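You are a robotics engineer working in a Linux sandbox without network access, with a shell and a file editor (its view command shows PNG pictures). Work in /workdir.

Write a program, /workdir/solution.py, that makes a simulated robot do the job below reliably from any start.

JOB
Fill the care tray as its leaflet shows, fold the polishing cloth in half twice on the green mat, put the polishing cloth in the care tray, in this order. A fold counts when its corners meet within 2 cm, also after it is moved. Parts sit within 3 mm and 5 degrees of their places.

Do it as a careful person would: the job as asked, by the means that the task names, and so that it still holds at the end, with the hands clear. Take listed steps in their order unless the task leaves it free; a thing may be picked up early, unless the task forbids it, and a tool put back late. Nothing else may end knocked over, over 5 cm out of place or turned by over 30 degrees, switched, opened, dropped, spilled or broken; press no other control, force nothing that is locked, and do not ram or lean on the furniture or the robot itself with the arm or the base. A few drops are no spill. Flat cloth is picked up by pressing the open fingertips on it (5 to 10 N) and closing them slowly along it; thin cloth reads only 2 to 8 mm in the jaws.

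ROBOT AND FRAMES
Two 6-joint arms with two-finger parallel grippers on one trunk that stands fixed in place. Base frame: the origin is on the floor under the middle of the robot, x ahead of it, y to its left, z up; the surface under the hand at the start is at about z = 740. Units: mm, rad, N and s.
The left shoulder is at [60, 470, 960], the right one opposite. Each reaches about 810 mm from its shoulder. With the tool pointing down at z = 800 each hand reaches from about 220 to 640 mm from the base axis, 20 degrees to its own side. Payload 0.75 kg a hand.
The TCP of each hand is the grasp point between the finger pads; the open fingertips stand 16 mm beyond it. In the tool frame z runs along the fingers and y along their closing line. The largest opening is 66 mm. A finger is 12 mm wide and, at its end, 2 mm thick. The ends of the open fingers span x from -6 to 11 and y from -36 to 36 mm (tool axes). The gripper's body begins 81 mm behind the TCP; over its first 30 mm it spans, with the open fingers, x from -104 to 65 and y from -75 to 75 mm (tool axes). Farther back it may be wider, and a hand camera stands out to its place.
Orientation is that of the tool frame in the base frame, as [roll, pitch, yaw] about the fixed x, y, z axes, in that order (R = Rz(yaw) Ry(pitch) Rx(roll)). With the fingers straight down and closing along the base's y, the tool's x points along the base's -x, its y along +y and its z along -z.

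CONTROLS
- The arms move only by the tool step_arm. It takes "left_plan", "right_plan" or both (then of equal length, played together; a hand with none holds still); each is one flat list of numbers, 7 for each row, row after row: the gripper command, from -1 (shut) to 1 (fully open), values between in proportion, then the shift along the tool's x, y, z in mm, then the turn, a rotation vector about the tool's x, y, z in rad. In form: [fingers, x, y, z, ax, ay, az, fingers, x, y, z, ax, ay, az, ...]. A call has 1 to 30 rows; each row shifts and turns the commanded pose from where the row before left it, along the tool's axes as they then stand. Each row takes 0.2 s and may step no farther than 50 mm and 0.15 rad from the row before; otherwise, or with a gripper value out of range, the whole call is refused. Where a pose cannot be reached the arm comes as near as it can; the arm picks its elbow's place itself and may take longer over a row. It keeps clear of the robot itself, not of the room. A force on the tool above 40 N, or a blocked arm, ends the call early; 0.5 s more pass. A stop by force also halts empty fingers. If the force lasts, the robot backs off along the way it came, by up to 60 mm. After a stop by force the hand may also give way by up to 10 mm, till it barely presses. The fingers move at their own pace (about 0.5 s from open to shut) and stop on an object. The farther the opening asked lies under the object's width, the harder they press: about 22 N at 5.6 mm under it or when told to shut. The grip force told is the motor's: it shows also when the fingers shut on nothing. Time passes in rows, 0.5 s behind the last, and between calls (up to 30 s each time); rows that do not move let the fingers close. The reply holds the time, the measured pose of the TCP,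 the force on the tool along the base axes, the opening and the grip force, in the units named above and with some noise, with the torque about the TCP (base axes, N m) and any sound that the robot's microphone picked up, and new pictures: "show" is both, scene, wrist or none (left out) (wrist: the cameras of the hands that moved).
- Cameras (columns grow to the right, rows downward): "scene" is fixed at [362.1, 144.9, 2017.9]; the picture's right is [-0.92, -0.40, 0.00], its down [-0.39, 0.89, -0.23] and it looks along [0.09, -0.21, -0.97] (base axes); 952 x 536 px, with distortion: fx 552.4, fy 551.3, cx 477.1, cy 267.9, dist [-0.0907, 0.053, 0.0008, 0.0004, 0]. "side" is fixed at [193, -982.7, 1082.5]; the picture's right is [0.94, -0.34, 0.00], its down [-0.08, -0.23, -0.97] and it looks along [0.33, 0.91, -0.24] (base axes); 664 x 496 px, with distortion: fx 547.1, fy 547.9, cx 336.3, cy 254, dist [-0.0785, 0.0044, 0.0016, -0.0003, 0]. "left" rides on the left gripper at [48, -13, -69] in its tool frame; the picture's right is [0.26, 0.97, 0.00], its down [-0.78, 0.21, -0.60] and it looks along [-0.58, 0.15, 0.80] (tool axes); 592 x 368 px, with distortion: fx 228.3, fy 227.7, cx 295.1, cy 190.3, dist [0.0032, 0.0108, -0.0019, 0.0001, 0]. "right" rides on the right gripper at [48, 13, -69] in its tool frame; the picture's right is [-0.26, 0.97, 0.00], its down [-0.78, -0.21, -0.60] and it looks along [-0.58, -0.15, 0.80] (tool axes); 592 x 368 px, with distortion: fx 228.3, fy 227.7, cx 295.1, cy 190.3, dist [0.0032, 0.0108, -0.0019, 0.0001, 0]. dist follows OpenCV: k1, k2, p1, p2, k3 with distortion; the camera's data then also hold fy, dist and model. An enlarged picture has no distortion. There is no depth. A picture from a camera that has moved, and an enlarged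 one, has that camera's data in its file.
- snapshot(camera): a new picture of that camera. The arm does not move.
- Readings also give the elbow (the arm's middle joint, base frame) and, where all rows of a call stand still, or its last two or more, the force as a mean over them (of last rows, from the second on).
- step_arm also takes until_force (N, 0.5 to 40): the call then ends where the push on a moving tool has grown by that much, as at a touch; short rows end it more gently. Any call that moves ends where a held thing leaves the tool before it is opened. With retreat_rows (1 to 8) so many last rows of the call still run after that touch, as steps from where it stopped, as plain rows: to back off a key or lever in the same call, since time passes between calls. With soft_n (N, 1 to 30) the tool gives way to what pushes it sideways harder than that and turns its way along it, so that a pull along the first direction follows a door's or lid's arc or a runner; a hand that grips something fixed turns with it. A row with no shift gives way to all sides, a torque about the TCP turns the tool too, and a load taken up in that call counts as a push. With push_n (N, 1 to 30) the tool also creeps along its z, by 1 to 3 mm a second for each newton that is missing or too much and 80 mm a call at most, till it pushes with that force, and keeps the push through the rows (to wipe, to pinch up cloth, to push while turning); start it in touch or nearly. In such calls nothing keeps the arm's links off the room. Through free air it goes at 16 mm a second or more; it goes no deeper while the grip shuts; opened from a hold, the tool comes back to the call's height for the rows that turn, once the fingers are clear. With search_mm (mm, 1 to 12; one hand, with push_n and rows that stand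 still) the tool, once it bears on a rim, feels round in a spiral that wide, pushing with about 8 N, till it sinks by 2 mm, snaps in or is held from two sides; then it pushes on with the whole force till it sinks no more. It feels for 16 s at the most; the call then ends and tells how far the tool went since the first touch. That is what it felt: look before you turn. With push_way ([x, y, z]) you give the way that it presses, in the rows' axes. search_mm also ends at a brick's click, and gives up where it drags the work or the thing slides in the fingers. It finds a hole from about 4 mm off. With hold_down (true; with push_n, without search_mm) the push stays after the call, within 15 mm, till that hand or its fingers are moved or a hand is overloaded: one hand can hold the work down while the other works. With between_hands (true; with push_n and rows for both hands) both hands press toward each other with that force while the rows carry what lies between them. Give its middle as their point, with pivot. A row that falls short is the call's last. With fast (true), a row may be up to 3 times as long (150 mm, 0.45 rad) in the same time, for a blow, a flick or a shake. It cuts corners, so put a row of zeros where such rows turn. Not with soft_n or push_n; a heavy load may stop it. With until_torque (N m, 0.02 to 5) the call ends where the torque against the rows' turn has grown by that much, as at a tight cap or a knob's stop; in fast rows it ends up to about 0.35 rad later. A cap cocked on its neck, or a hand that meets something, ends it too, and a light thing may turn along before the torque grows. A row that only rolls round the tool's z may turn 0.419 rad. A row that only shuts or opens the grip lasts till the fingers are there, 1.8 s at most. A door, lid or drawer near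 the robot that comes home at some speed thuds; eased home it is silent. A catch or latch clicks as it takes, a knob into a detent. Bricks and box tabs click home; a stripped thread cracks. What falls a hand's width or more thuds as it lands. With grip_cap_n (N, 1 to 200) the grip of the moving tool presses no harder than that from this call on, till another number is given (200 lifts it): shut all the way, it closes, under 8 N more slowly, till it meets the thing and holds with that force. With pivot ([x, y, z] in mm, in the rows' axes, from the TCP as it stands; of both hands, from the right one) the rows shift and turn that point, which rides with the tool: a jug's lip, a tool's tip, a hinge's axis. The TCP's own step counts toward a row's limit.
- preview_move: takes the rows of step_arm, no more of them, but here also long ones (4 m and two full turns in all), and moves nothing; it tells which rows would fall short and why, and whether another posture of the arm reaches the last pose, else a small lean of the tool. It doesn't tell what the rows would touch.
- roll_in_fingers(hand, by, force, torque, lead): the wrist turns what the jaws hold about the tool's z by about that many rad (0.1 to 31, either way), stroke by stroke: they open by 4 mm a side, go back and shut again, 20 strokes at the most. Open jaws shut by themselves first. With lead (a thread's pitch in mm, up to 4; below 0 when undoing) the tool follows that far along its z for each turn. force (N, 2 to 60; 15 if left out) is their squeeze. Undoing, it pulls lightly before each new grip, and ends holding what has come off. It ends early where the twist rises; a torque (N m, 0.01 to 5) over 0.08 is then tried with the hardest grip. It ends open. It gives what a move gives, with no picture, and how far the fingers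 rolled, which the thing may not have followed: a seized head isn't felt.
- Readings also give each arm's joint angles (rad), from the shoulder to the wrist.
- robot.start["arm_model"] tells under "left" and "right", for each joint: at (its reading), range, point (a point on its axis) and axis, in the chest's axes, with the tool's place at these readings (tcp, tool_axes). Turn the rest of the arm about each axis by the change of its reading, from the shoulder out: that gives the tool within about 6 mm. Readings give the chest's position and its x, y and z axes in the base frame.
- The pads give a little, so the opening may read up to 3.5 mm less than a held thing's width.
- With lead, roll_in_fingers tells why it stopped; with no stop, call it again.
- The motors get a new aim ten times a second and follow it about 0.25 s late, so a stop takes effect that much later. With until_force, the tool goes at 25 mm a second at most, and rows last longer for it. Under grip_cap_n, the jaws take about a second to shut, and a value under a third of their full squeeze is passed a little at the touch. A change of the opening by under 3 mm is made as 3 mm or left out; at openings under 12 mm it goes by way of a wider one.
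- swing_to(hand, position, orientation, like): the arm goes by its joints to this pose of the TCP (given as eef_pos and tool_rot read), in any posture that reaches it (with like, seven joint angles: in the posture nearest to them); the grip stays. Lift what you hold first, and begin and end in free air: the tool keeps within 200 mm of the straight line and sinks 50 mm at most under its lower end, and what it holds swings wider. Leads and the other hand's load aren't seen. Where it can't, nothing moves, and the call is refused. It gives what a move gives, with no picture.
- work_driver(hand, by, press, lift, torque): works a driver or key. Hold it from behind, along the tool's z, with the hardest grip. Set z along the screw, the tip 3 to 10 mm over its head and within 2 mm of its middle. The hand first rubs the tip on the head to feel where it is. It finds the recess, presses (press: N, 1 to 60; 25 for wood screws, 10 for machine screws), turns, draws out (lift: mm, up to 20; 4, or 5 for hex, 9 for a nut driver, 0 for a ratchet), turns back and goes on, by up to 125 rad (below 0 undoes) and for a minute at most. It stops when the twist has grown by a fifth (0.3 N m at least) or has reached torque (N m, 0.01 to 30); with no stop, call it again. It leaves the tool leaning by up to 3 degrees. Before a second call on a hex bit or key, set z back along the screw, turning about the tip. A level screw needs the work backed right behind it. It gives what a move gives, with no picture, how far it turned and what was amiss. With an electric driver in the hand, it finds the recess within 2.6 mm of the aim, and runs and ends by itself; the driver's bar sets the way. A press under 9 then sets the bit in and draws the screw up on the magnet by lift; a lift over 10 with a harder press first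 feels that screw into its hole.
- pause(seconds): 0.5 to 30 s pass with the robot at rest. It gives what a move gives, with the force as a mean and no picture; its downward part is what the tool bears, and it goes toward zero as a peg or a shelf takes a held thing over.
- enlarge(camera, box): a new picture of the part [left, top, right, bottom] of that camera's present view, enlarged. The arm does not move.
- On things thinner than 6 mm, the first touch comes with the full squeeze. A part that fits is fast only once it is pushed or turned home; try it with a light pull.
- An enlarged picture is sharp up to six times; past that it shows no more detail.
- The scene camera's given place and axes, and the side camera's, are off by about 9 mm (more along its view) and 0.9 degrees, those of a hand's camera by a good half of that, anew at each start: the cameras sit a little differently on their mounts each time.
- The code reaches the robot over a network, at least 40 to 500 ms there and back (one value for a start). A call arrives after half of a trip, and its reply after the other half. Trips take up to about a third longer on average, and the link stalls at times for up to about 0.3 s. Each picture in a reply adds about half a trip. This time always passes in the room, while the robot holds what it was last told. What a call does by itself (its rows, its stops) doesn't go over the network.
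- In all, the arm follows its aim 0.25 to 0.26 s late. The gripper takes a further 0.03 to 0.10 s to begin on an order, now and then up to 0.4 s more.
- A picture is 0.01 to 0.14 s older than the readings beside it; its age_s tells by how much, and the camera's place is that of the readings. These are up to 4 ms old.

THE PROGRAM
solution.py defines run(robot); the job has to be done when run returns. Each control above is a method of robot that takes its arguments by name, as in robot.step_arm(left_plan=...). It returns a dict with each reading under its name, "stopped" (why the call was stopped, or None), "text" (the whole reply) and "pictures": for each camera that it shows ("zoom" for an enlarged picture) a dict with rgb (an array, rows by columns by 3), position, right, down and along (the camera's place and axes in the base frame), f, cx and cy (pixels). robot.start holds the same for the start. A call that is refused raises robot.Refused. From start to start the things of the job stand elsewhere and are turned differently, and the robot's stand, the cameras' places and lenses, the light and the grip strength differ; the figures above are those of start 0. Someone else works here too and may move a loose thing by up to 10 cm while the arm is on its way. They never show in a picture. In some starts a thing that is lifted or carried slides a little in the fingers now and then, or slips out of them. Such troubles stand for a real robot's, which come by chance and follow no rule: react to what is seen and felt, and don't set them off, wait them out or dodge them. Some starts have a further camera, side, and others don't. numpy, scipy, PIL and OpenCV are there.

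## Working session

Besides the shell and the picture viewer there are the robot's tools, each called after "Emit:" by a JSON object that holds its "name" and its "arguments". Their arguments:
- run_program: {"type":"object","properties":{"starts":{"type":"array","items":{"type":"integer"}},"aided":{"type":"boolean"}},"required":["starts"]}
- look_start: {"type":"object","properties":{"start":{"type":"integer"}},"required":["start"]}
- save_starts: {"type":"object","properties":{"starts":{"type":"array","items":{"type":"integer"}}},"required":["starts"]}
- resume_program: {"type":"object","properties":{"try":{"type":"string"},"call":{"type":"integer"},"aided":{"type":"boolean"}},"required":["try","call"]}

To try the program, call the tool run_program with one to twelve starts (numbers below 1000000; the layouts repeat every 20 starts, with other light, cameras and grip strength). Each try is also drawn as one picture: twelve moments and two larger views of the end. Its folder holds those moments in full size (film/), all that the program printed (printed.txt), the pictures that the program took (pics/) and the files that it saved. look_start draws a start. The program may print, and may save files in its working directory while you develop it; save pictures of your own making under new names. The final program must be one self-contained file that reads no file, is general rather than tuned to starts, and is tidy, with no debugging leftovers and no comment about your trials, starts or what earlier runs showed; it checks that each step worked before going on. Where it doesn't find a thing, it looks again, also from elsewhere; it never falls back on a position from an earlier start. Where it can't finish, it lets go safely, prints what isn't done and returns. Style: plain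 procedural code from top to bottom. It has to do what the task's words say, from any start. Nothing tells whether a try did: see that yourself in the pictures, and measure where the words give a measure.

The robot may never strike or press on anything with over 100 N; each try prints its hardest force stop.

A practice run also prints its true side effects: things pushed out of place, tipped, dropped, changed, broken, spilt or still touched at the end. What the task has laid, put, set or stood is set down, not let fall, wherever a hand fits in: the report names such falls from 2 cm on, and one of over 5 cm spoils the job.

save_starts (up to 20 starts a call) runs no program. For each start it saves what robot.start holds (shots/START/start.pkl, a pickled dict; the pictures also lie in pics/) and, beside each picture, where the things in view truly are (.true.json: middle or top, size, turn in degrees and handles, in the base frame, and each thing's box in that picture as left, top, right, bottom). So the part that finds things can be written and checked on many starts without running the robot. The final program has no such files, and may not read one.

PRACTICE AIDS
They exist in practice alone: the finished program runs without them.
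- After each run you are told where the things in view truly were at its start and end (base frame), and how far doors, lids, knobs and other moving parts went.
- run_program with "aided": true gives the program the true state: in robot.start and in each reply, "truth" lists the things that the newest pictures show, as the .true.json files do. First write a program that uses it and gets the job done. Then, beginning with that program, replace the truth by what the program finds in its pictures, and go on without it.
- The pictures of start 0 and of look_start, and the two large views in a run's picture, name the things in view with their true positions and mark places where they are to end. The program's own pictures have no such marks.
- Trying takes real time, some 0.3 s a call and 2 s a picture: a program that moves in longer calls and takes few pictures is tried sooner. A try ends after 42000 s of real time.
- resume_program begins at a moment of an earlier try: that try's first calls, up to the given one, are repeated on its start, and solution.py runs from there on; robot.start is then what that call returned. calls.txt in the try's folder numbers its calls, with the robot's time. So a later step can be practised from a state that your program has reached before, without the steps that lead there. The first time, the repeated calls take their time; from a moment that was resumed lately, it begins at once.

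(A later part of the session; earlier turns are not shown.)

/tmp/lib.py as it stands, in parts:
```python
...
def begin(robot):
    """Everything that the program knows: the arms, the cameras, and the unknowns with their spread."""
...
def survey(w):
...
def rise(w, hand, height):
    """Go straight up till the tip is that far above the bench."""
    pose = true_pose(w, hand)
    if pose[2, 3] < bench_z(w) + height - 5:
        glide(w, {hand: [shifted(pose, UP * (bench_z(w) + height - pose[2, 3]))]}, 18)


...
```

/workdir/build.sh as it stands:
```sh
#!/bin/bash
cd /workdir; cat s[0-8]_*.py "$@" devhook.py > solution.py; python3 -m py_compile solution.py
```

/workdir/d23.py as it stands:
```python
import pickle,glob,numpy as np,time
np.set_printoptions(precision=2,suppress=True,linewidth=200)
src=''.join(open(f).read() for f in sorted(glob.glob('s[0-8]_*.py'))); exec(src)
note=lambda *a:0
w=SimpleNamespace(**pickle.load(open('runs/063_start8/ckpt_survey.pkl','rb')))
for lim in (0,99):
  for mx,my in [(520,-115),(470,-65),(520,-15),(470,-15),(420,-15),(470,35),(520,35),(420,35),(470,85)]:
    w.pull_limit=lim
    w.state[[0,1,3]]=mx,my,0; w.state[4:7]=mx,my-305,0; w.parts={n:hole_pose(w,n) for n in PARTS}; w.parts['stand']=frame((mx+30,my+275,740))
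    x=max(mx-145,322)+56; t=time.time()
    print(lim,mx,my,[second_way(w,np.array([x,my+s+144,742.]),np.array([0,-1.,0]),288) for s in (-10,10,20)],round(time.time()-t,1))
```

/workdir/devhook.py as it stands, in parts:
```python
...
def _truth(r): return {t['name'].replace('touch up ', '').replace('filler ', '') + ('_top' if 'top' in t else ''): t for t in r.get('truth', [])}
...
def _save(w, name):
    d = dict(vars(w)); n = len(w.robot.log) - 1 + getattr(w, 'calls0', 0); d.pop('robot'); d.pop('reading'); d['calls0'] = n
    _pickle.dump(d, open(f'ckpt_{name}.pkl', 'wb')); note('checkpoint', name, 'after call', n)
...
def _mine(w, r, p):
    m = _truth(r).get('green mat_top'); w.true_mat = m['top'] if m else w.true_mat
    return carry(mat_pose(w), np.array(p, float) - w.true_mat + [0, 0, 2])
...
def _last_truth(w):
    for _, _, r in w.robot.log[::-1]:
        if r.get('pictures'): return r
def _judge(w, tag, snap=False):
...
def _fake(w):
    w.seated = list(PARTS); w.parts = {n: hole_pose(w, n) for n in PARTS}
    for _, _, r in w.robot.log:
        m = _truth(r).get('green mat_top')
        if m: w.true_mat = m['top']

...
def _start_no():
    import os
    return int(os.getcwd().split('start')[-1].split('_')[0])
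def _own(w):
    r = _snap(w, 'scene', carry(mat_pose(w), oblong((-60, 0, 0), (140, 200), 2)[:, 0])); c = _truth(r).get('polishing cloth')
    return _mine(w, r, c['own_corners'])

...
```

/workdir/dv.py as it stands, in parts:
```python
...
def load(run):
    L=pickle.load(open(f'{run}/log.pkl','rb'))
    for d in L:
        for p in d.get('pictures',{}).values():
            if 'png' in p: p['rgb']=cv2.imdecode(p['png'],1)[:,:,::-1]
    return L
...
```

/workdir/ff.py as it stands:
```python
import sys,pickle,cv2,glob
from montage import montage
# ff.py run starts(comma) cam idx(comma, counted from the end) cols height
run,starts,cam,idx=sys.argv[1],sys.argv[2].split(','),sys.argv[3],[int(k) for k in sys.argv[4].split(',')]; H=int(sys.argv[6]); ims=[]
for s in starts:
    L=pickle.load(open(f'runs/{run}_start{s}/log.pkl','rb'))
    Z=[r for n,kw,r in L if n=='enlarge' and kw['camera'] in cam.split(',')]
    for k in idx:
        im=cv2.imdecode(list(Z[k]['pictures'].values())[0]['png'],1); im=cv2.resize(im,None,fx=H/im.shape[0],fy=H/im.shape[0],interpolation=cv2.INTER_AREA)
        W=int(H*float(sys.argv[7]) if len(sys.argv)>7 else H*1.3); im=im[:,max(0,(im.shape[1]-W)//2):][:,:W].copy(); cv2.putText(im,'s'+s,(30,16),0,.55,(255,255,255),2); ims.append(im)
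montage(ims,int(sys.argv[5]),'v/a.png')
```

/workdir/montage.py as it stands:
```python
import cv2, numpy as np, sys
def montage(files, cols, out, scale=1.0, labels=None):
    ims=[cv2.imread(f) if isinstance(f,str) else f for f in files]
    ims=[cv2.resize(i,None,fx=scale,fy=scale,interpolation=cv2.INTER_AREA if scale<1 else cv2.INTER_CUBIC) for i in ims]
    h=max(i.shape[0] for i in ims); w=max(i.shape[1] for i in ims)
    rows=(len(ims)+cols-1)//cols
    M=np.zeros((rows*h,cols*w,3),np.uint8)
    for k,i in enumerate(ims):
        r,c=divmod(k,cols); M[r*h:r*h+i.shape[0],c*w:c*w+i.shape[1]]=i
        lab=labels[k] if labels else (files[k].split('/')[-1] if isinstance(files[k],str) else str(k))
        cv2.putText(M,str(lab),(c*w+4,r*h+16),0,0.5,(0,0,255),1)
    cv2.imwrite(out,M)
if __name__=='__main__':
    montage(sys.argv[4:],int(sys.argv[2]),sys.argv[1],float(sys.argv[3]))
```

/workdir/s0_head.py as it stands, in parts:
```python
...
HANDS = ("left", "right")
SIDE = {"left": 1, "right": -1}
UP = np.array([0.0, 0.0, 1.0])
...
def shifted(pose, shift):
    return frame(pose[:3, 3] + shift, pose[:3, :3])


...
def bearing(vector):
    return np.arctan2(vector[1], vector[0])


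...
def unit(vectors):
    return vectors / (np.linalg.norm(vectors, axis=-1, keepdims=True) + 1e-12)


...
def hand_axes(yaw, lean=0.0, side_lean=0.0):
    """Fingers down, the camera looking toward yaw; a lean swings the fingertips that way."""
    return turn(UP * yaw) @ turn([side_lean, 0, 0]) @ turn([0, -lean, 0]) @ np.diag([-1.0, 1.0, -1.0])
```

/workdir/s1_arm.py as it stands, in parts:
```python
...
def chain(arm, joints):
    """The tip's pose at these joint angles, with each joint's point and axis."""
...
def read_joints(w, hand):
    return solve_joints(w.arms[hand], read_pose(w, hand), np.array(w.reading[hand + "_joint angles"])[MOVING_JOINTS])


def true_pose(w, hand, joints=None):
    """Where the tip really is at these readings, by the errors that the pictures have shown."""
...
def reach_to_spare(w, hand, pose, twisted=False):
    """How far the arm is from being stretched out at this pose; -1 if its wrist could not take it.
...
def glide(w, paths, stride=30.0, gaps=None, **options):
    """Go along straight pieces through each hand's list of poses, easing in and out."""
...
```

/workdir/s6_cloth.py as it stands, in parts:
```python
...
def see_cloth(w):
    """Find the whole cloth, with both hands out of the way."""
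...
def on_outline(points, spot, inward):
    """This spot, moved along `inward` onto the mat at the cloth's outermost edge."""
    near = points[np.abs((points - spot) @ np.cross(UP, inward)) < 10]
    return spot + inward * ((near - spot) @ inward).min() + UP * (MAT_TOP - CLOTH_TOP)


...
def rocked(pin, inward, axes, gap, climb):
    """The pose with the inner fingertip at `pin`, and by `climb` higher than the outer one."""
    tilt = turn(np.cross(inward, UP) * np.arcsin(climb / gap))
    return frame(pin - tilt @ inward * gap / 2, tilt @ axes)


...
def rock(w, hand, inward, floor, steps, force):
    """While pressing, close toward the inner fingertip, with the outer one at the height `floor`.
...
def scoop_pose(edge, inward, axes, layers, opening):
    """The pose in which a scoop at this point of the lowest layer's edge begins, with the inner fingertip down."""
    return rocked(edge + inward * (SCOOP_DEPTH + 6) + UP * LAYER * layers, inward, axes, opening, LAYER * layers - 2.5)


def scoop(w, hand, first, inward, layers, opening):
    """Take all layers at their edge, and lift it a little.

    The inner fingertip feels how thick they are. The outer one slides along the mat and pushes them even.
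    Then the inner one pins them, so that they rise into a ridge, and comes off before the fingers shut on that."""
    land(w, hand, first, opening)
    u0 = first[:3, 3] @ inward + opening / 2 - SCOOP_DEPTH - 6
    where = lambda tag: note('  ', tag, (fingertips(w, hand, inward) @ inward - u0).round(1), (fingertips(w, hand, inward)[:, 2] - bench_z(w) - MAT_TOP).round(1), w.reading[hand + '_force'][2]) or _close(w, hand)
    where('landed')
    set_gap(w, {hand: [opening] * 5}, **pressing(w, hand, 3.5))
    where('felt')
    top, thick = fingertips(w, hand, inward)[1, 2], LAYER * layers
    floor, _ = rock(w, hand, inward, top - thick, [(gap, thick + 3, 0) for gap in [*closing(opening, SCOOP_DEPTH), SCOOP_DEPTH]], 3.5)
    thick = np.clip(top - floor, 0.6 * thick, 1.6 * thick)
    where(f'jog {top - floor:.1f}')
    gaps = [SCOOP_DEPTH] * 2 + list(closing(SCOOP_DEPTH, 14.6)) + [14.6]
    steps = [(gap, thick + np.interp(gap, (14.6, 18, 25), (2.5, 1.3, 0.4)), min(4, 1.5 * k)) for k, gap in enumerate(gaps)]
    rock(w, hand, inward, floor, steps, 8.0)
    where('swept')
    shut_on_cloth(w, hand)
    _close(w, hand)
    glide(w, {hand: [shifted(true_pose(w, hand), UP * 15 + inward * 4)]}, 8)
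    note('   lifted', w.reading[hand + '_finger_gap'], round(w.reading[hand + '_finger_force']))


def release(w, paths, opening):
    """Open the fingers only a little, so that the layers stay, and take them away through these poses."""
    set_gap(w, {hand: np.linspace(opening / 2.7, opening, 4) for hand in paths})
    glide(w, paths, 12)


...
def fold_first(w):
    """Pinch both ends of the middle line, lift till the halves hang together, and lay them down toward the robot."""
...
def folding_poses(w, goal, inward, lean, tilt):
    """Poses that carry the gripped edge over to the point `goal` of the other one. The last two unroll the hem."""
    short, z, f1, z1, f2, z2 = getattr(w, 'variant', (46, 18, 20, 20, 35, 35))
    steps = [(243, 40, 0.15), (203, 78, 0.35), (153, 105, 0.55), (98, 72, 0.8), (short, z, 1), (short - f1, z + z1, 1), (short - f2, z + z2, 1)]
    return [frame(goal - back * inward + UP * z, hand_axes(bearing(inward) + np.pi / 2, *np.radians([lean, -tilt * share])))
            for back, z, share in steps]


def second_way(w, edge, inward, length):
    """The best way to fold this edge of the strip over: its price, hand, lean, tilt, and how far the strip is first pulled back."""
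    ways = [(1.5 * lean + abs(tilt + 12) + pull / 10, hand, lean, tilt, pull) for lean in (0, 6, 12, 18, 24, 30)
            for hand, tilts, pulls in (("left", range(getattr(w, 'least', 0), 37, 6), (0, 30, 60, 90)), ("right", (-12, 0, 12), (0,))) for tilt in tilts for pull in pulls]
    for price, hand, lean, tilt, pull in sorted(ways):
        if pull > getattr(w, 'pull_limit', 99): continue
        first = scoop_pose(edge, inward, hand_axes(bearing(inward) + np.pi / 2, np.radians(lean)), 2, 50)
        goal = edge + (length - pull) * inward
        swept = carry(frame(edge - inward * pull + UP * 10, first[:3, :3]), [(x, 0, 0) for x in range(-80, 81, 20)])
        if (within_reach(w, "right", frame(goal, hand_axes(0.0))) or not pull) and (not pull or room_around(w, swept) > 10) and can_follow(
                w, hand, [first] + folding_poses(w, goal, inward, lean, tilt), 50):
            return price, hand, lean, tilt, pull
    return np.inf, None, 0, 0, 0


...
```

View /workdir/v/a.png

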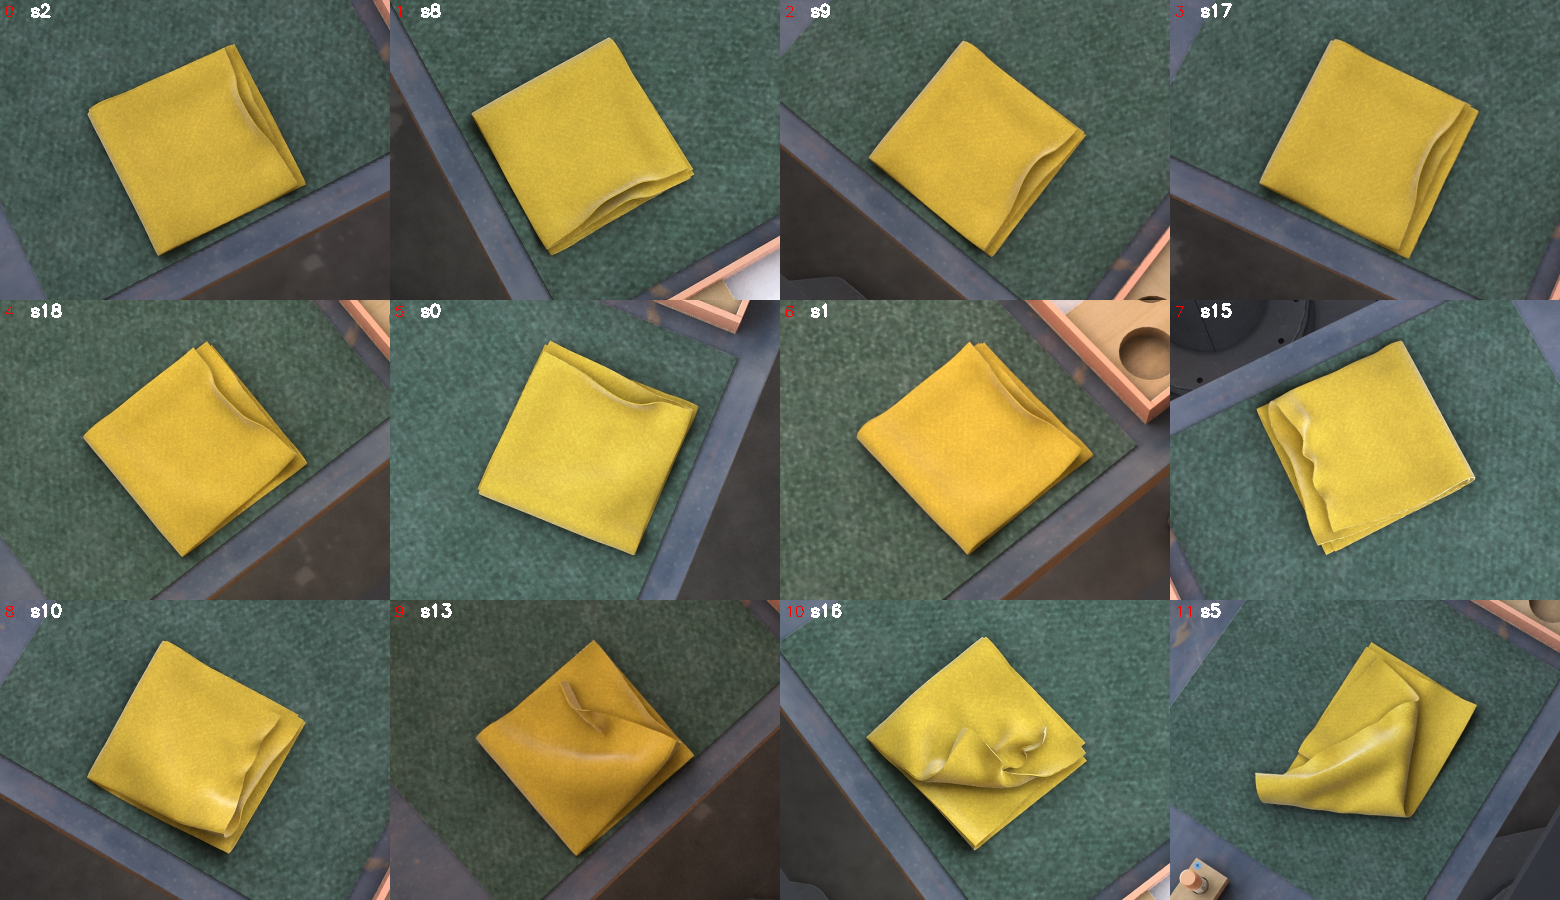

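```bash
cd /workdir
sed -n '/^fold 2/,/lifted/p' runs/072_start1/notes.txt | cut -c1-220 | head -12; for s in 2 8 9 17 18 0 1 15 10 13 16 5; do echo -n "$s: "; sed -n '/^carry/,/over /p' runs/072_start$s/notes.txt | grep -vE "carry|!!" | tr -s ' ' | tr '\n' ';' ; echo; done
```

```text
fold 2: right lean 18 tilt -12 pull 0 length 290 variant (46, 18, 20, 20, 35, 35) 32
   landed [-10.5  39.7] [8.8 7.4] 0.7
   felt [-10.4  39.8] [8.5 7.1] 5.7
   !! short 82 out of reach, approached as far as the arm can: row 1 (row 1: joint 2 at its end (1 is at the shoulder); short by 1.0 mm and 0.017 rad)
righ
   !! short 83 out of reach, approached as far as the arm can: row 1 (row 1: joint 2 at its end (1 is at the shoulder); short by 2.0 mm and 0.017 rad)
righ
   !! short 84 out of reach, approached as far as the arm can: row 1 (row 1: joint 2 at its end (1 is at the shoulder); short by 2.0 mm and 0.017 rad)
righ
   !! short 85 out of reach, approached as far as the arm can: row 1 (row 1: joint 2 at its end (1 is at the shoulder); short by 2.0 mm and 0.017 rad)
righ
   !! short 86 out of reach, approached as far as the arm can: row 1 (row 1: joint 2 at its end (1 is at the shoulder); short by 2.0 mm and 0.017 rad)
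2:  landed [-8.7 41.1] [4.8 5.3] 2.8; felt [-8.3 41.3] [4.5 5.1] 5.5; jog 2.9 [ 2.3 37.4] [2.2 7.7] 10.7; swept [25.4 38.3] [2.7 7.9] 15.8; weak 4.6 6.4; shut 3.6 32; lifted 3.6 32; over 3.6;
8:  landed [-8.1 42.1] [3.7 4.3] 1.8; felt [-8.3 41.9] [3. 4.1] 5.9; jog 2.6 [ 5.5 40.1] [1.5 6.9] 7.9; swept [25.2 36.9] [6. 9.1] 1.0; shut 7.8 10; lifted 7.4 10; over 7.4;
9:  landed [-7.3 42.6] [3.3 4. ] 3.2; felt [-6.7 42.8] [2.7 3.6] 7.4; jog 2.5 [ 5.7 41.1] [1.1 6.9] 15.9; swept [29.5 42.6] [1.3 6.1] 15.6; weak 4.7 4.5; shut 3.9 33; lifted 3.5 33; over 3.5;
17:  landed [-8.8 41.1] [4.4 4.6] 3.6; felt [-7.9 41.5] [3.7 4.3] 10.1; jog 3.0 [ 2.8 36.3] [1.2 6.4] 11.5; swept [24.8 36.8] [1.7 6.5] 0.2; shut 4.0 28; lifted 4.0 28; over 4.0;
18:  landed [-8.9 40.7] [4.2 4.4] 3.3; felt [-8.3 41. ] [3.5 4.1] 7.7; jog 3.1 [ 1.1 36.8] [1. 6.5] 10.8; swept [24.6 38.3] [4.1 7.7] 0.2; weak 6.1 4.6; shut 4.1 33; lifted 4.1 33; over 4.1;
0:  landed [-10.3 39.6] [4. 4.2] 4.3; felt [-7.8 41.4] [3.1 3.9] 11.8; jog 2.4 [-0.3 35.7] [1.4 6.7] 8.7; swept [24.3 37.4] [2. 6.2] 0.7; weak 7.4 9.1; shut 6.5 22; lifted 3.7 22; over 3.7;
1:  landed [-7.8 42.4] [3.7 4. ] 3.3; felt [-7.5 42.3] [3.6 3.9] 5.7; jog 2.8 [-1.3 33.8] [1.1 6.5] 11.3; swept [24.3 36.2] [3.2 5.9] 1.4; shut 7.9 11; lifted 7.9 11; over 7.9;
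15:  landed [-9.8 40.2] [5.3 5.6] -0.3; felt [-9.3 40.5] [2.2 3.3] 5.7; jog 2.5 [-0.9 34.4] [0.8 6.3] 10.3; swept [23.2 36.3] [1. 5.9] 17.8; shut 4.0 33; lifted 4.0 34; over 4.0;
10:  landed [-9. 40.9] [4.6 4.7] 1.5; felt [-7.6 42.1] [3.2 3.9] 12.4; jog 2.7 [ 4.7 39.5] [1.2 6.4] 7.5; swept [24. 37.1] [1.6 6.6] 15.8; shut 3.9 33; lifted 3.9 33; over 3.9;
13:  landed [-8.5 41.9] [4.4 4.7] 2.8; felt [-9. 41.7] [3.9 4.5] 5.4; jog 3.0 [ 1. 36.] [1.5 6.8] 6.6; swept [22.1 33.9] [5.4 8.6] 1.8; shut 3.6 33; lifted 3.6 32; over 3.6;
16:  landed [-8.3 41.3] [3.7 4.3] 5.3; felt [-8.1 41.5] [3.5 4.3] 6.1; jog 3.0 [ 3.8 36.7] [1.3 6.4] 11.5; swept [22.9 35.2] [1.8 6.9] 11.4; weak 4.8 6.8; shut 3.7 30; lifted 3.7 30; over 3.7;
5:  landed [-9.1 40.7] [3.7 4.1] 3.5; felt [-8.1 41.5] [3.7 4.2] 4.4; jog 2.3 [ 7.2 40.5] [1.9 7.6] 14.7; swept [24.2 36.7] [2. 6.1] 16.8; shut 6.8 12; lifted 6.6 12; over 6.5;
```

```bash
cd /workdir && python3 - <<'EOF'
import pickle,glob,numpy as np
np.set_printoptions(precision=3,suppress=True,linewidth=200)
src=''.join(open(f).read() for f in sorted(glob.glob('s[0-8]_*.py'))); exec(src)
for s in (0,1):
    w=SimpleNamespace(**pickle.load(open(f'runs/072_start{s}/ckpt_fold1.pkl','rb'))); L=pickle.load(open(f'runs/072_start{s}/log.pkl','rb'))
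    print(w.arms['right'].limits.T, w.arms['right'].shoulder)
    for k in range(w.calls0+3,w.calls0+20):
        n,kw,r=L[k]
        if n!='step_arm': continue
        w.reading=r; p=true_pose(w,'right'); a=w.arms['right']; _,pts,_=chain(a,read_joints(w,'right'))
        print(k,np.array(r['right_joint angles'])[[1,3,5]],p[:3,3].round(1),round(reach_to_spare(w,'right',p,True),1),'elev',np.degrees(np.arcsin(unit(pts[2]-pts[1])[2])).round(1),'reach' in r['text'],r['right_force'],[k for k in kw if 'plan' not in k and k!='show'])
EOF
grep -c "short" runs/072_start*/notes.txt
```

```text
[[-3.054 -1.815  0.035 -3.054 -1.833 -3.054]
 [ 3.054  1.222  3.107  3.054  2.199  3.054]] [  60.288 -469.976  960.   ]
75 [1.185 0.559 1.257] [429.7  28.7 755.3] 11.9 elev 11.1 False [-3.5, -6.5, 2.5] []
76 [1.18  0.583 1.218] [429.1  32.5 751.2] 13.3 elev 11.3 False [4.3, 6.7, -2.1] []
77 [1.168 0.614 1.194] [428.4  32.2 749.5] 15.0 elev 12.0 False [-0.7, -0.8, 0.3] ['until_force']
78 [1.155 0.648 1.162] [428.6  32.5 747.6] 17.3 elev 12.7 False [4.1, 6.4, 6.4] ['push_n', 'push_way']
79 [1.222 0.508 1.316] [423.4  24.9 748.2] 9.4 elev 8.9 True [-4.2, -7.7, 1.6] ['push_n', 'push_way']
80 [1.211 0.541 1.309] [422.4  21.9 747.2] 10.7 elev 9.4 True [-2.6, -5.9, 5.1] ['push_n', 'push_way']
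81 [1.216 0.531 1.314] [422.1  22.2 747.2] 10.0 elev 9.0 True [-0.1, 0.9, 6.5] ['push_n', 'push_way']
82 [1.222 0.518 1.337] [421.1  19.2 747.2] 9.7 elev 8.8 True [1.5, 2.9, 4.4] ['push_n', 'push_way']
83 [1.22  0.524 1.346] [419.7  17.3 747.2] 10.0 elev 8.9 True [-3.1, -3.4, 6.1] ['push_n', 'push_way']
84 [1.22  0.522 1.347] [419.7  17.3 747.3] 9.7 elev 8.7 True [2.7, 5.1, 5.7] ['push_n', 'push_way']
85 [1.216 0.539 1.412] [416.1  -0.9 746.7] 11.0 elev 9.1 True [-2.8, -1.7, 6.6] ['push_n', 'push_way']
86 [1.218 0.538 1.421] [416.2  -2.4 747.2] 10.7 elev 8.9 True [2.6, 6.1, 6.9] ['push_n', 'push_way']
87 [1.225 0.524 1.45 ] [414.6  -6.6 747.8] 10.3 elev 8.7 True [-0.6, 0.4, 1.9] ['push_n', 'push_way']
88 [1.187 0.569 1.449] [418.4 -13.7 757.7] 12.5 elev 10.9 False [5.1, 9.2, -2.4] []
89 [0.494 1.932 0.41 ] [ 419.6 -199.1  761.3] 215.5 elev 50.4 False [0.4, 0.3, 1.3] []
[[-3.054 -1.815  0.035 -3.054 -1.833 -3.054]
 [ 3.054  1.222  3.107  3.054  2.199  3.054]] [  60. -470.  960.]
77 [1.1   0.731 1.175] [379.3  62.  757.6] 20.1 elev 15.8 False [-2.3, -2.7, 1.5] []
78 [1.112 0.73  1.154] [380.5  64.1 751. ] 20.1 elev 15.1 False [-1.5, -1.4, 1.1] []
79 [1.115 0.728 1.147] [381.1  65.  749.7] 20.0 elev 14.9 False [0.0, -0.6, 0.7] ['until_force']
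80 [1.107 0.75  1.129] [380.8  64.9 749.4] 21.6 elev 15.4 False [2.4, 6.1, 5.7] ['push_n', 'push_way']
81 [1.229 0.504 1.339] [378.   63.1 749. ] 6.4 elev 8.5 True [-0.5, 0.6, 4.5] ['push_n', 'push_way']
82 [1.229 0.504 1.34 ] [377.8  63.  749. ] 6.3 elev 8.5 True [-2.2, -2.0, -0.1] ['push_n', 'push_way']
83 [1.229 0.501 1.353] [378.   60.8 749.9] 6.3 elev 8.5 True [-2.8, -4.9, 0.0] ['push_n', 'push_way']
84 [1.227 0.51  1.353] [378.6  59.  749.3] 6.7 elev 8.6 True [-1.8, -2.7, 2.4] ['push_n', 'push_way']
85 [1.229 0.504 1.365] [378.1  57.3 750.1] 6.5 elev 8.5 True [-3.1, -6.9, 0.8] ['push_n', 'push_way']
86 [1.229 0.501 1.374] [377.8  56.2 750.6] 6.1 elev 8.4 True [0.0, 0.1, 1.0] ['push_n', 'push_way']
87 [1.208 0.557 1.395] [376.1  42.  748.6] 9.0 elev 9.6 True [-1.3, -2.6, 4.4] ['push_n', 'push_way']
88 [1.215 0.545 1.414] [376.1  39.8 749. ] 8.4 elev 9.2 True [-1.5, -1.9, 5.5] ['push_n', 'push_way']
89 [1.222 0.534 1.431] [374.6  37.7 748.2] 7.6 elev 8.6 False [-2.9, -4.5, 2.7] ['push_n', 'push_way']
90 [1.183 0.576 1.442] [376.6  30.  758.3] 10.2 elev 11.0 False [4.6, 8.1, -2.0] []
91 [0.457 2.046 0.288] [ 382.6 -165.6  759.4] 239.4 elev 52.6 False [0.3, -0.3, 1.9] []
runs/072_start0/notes.txt:8
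runs/072_start1/notes.txt:8
runs/072_start10/notes.txt:0
runs/072_start13/notes.txt:0
runs/072_start15/notes.txt:0
runs/072_start16/notes.txt:0
runs/072_start17/notes.txt:0
runs/072_start18/notes.txt:2
runs/072_start2/notes.txt:0
runs/072_start5/notes.txt:0
runs/072_start8/notes.txt:0
runs/072_start9/notes.txt:1
```

```bash
cd /workdir && python3 - <<'EOF'
s=open('s6_cloth.py').read()
s=s.replace("""    steps = [(gap, thick + np.interp(gap, (14.6, 18, 25), (2.5, 1.3, 0.4)), min(4, 1.5 * k)) for k, gap in enumerate(gaps)]
    rock(w, hand, inward, floor, steps, 8.0)""","""    slack, force, feed = getattr(w, 'sweep', (0.4, 8.0, 4)) if layers == 2 else (0.4, 8.0, 4)
    steps = [(gap, thick + np.interp(gap, (14.6, 18, 25), (2.5, 0.9 + slack, slack)), min(feed, 1.5 * k)) for k, gap in enumerate(gaps)]
    rock(w, hand, inward, floor, steps, force)""")
s=s.replace("""                w, hand, [first] + folding_poses(w, goal, inward, lean, tilt), 50):""","""                w, hand, [first, last] + folding_poses(w, goal, inward, lean, tilt), 50):""")
s=s.replace("""        goal = edge + (length - pull) * inward
""","""        last = rocked(edge + inward * 40, inward, hand_axes(bearing(inward) + np.pi / 2, np.radians(lean)), 14.6, 4.5)
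        goal = edge + (length - pull) * inward
""")
open('s6_cloth.py','w').write(s)
EOF
python3 d23.py | tail -9 | head -3
cat > q11.py <<'EOF'
def run(robot):
    w = begin(robot); n = _start_no()
    survey(w); _fake(w); w.pull_limit = 99; _save(w, 'survey')
    fold_first(w); _save(w, 'fold1')
    for site, hand in enumerate(HANDS):
        w.sweep = [(-0.1, 9.0, 2), (-0.4, 13.0, 2)][(n + site) % 2]
        for attempt in range(2):
            corners, points = see_cloth(w); C0 = _mine(w, _last_truth(w), _truth(_last_truth(w))['polishing cloth']['own_corners'])
            inward = unit(corners[2] - corners[3]) * SIDE[hand]
            edge = on_outline(points, corners[[0, 3] if hand == 'left' else [1, 2]].mean(0), inward)
            first = scoop_pose(edge, inward, hand_axes(bearing(inward * SIDE[hand]) + np.pi / 2), 2, 50)
            note('TRY', hand, attempt, w.sweep)
            w.close = attempt == 0
            try:
                scoop(w, hand, first, inward, 2, 50)
            except Setback as e:
                note('RES setback', e); rise(w, hand, 100); continue
            gap = w.reading[hand + '_finger_gap']
            rel = lambda C: ((C - C0) @ np.c_[inward, [1, 0, 0]])[[0, 3, 1, 2] if hand == 'left' else [1, 2, 0, 3]].round().astype(int).tolist()
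            C1 = _own(w)
            glide(w, {hand: [shifted(true_pose(w, hand), -UP * 11 - inward * 4)]}, 6)
            release(w, {hand: [shifted(true_pose(w, hand), UP * 45)]}, 32)
            C2 = _own(w)
            note('RES', hand, attempt, w.sweep, 'gap', gap, 'lifted', rel(C1), 'back', rel(C2))
    see_cloth(w); _judge(w, 'FOLD1')
EOF
./build.sh q11.py; sed -i 's/^for lim in (0,99):/for lim in (99,):/' d23.py
```

```text
99 520 -115 [(48.0, 'right', 24, 0, 0), (inf, None, 0, 0, 0), (inf, None, 0, 0, 0)] 1.6
99 470 -65 [(51.0, 'left', 0, 30, 90), (45.0, 'left', 0, 24, 90), (39.0, 'left', 0, 18, 90)] 1.0
99 520 -15 [(45.0, 'left', 0, 24, 90), (39.0, 'left', 0, 18, 90), (39.0, 'left', 0, 18, 90)] 0.8
```

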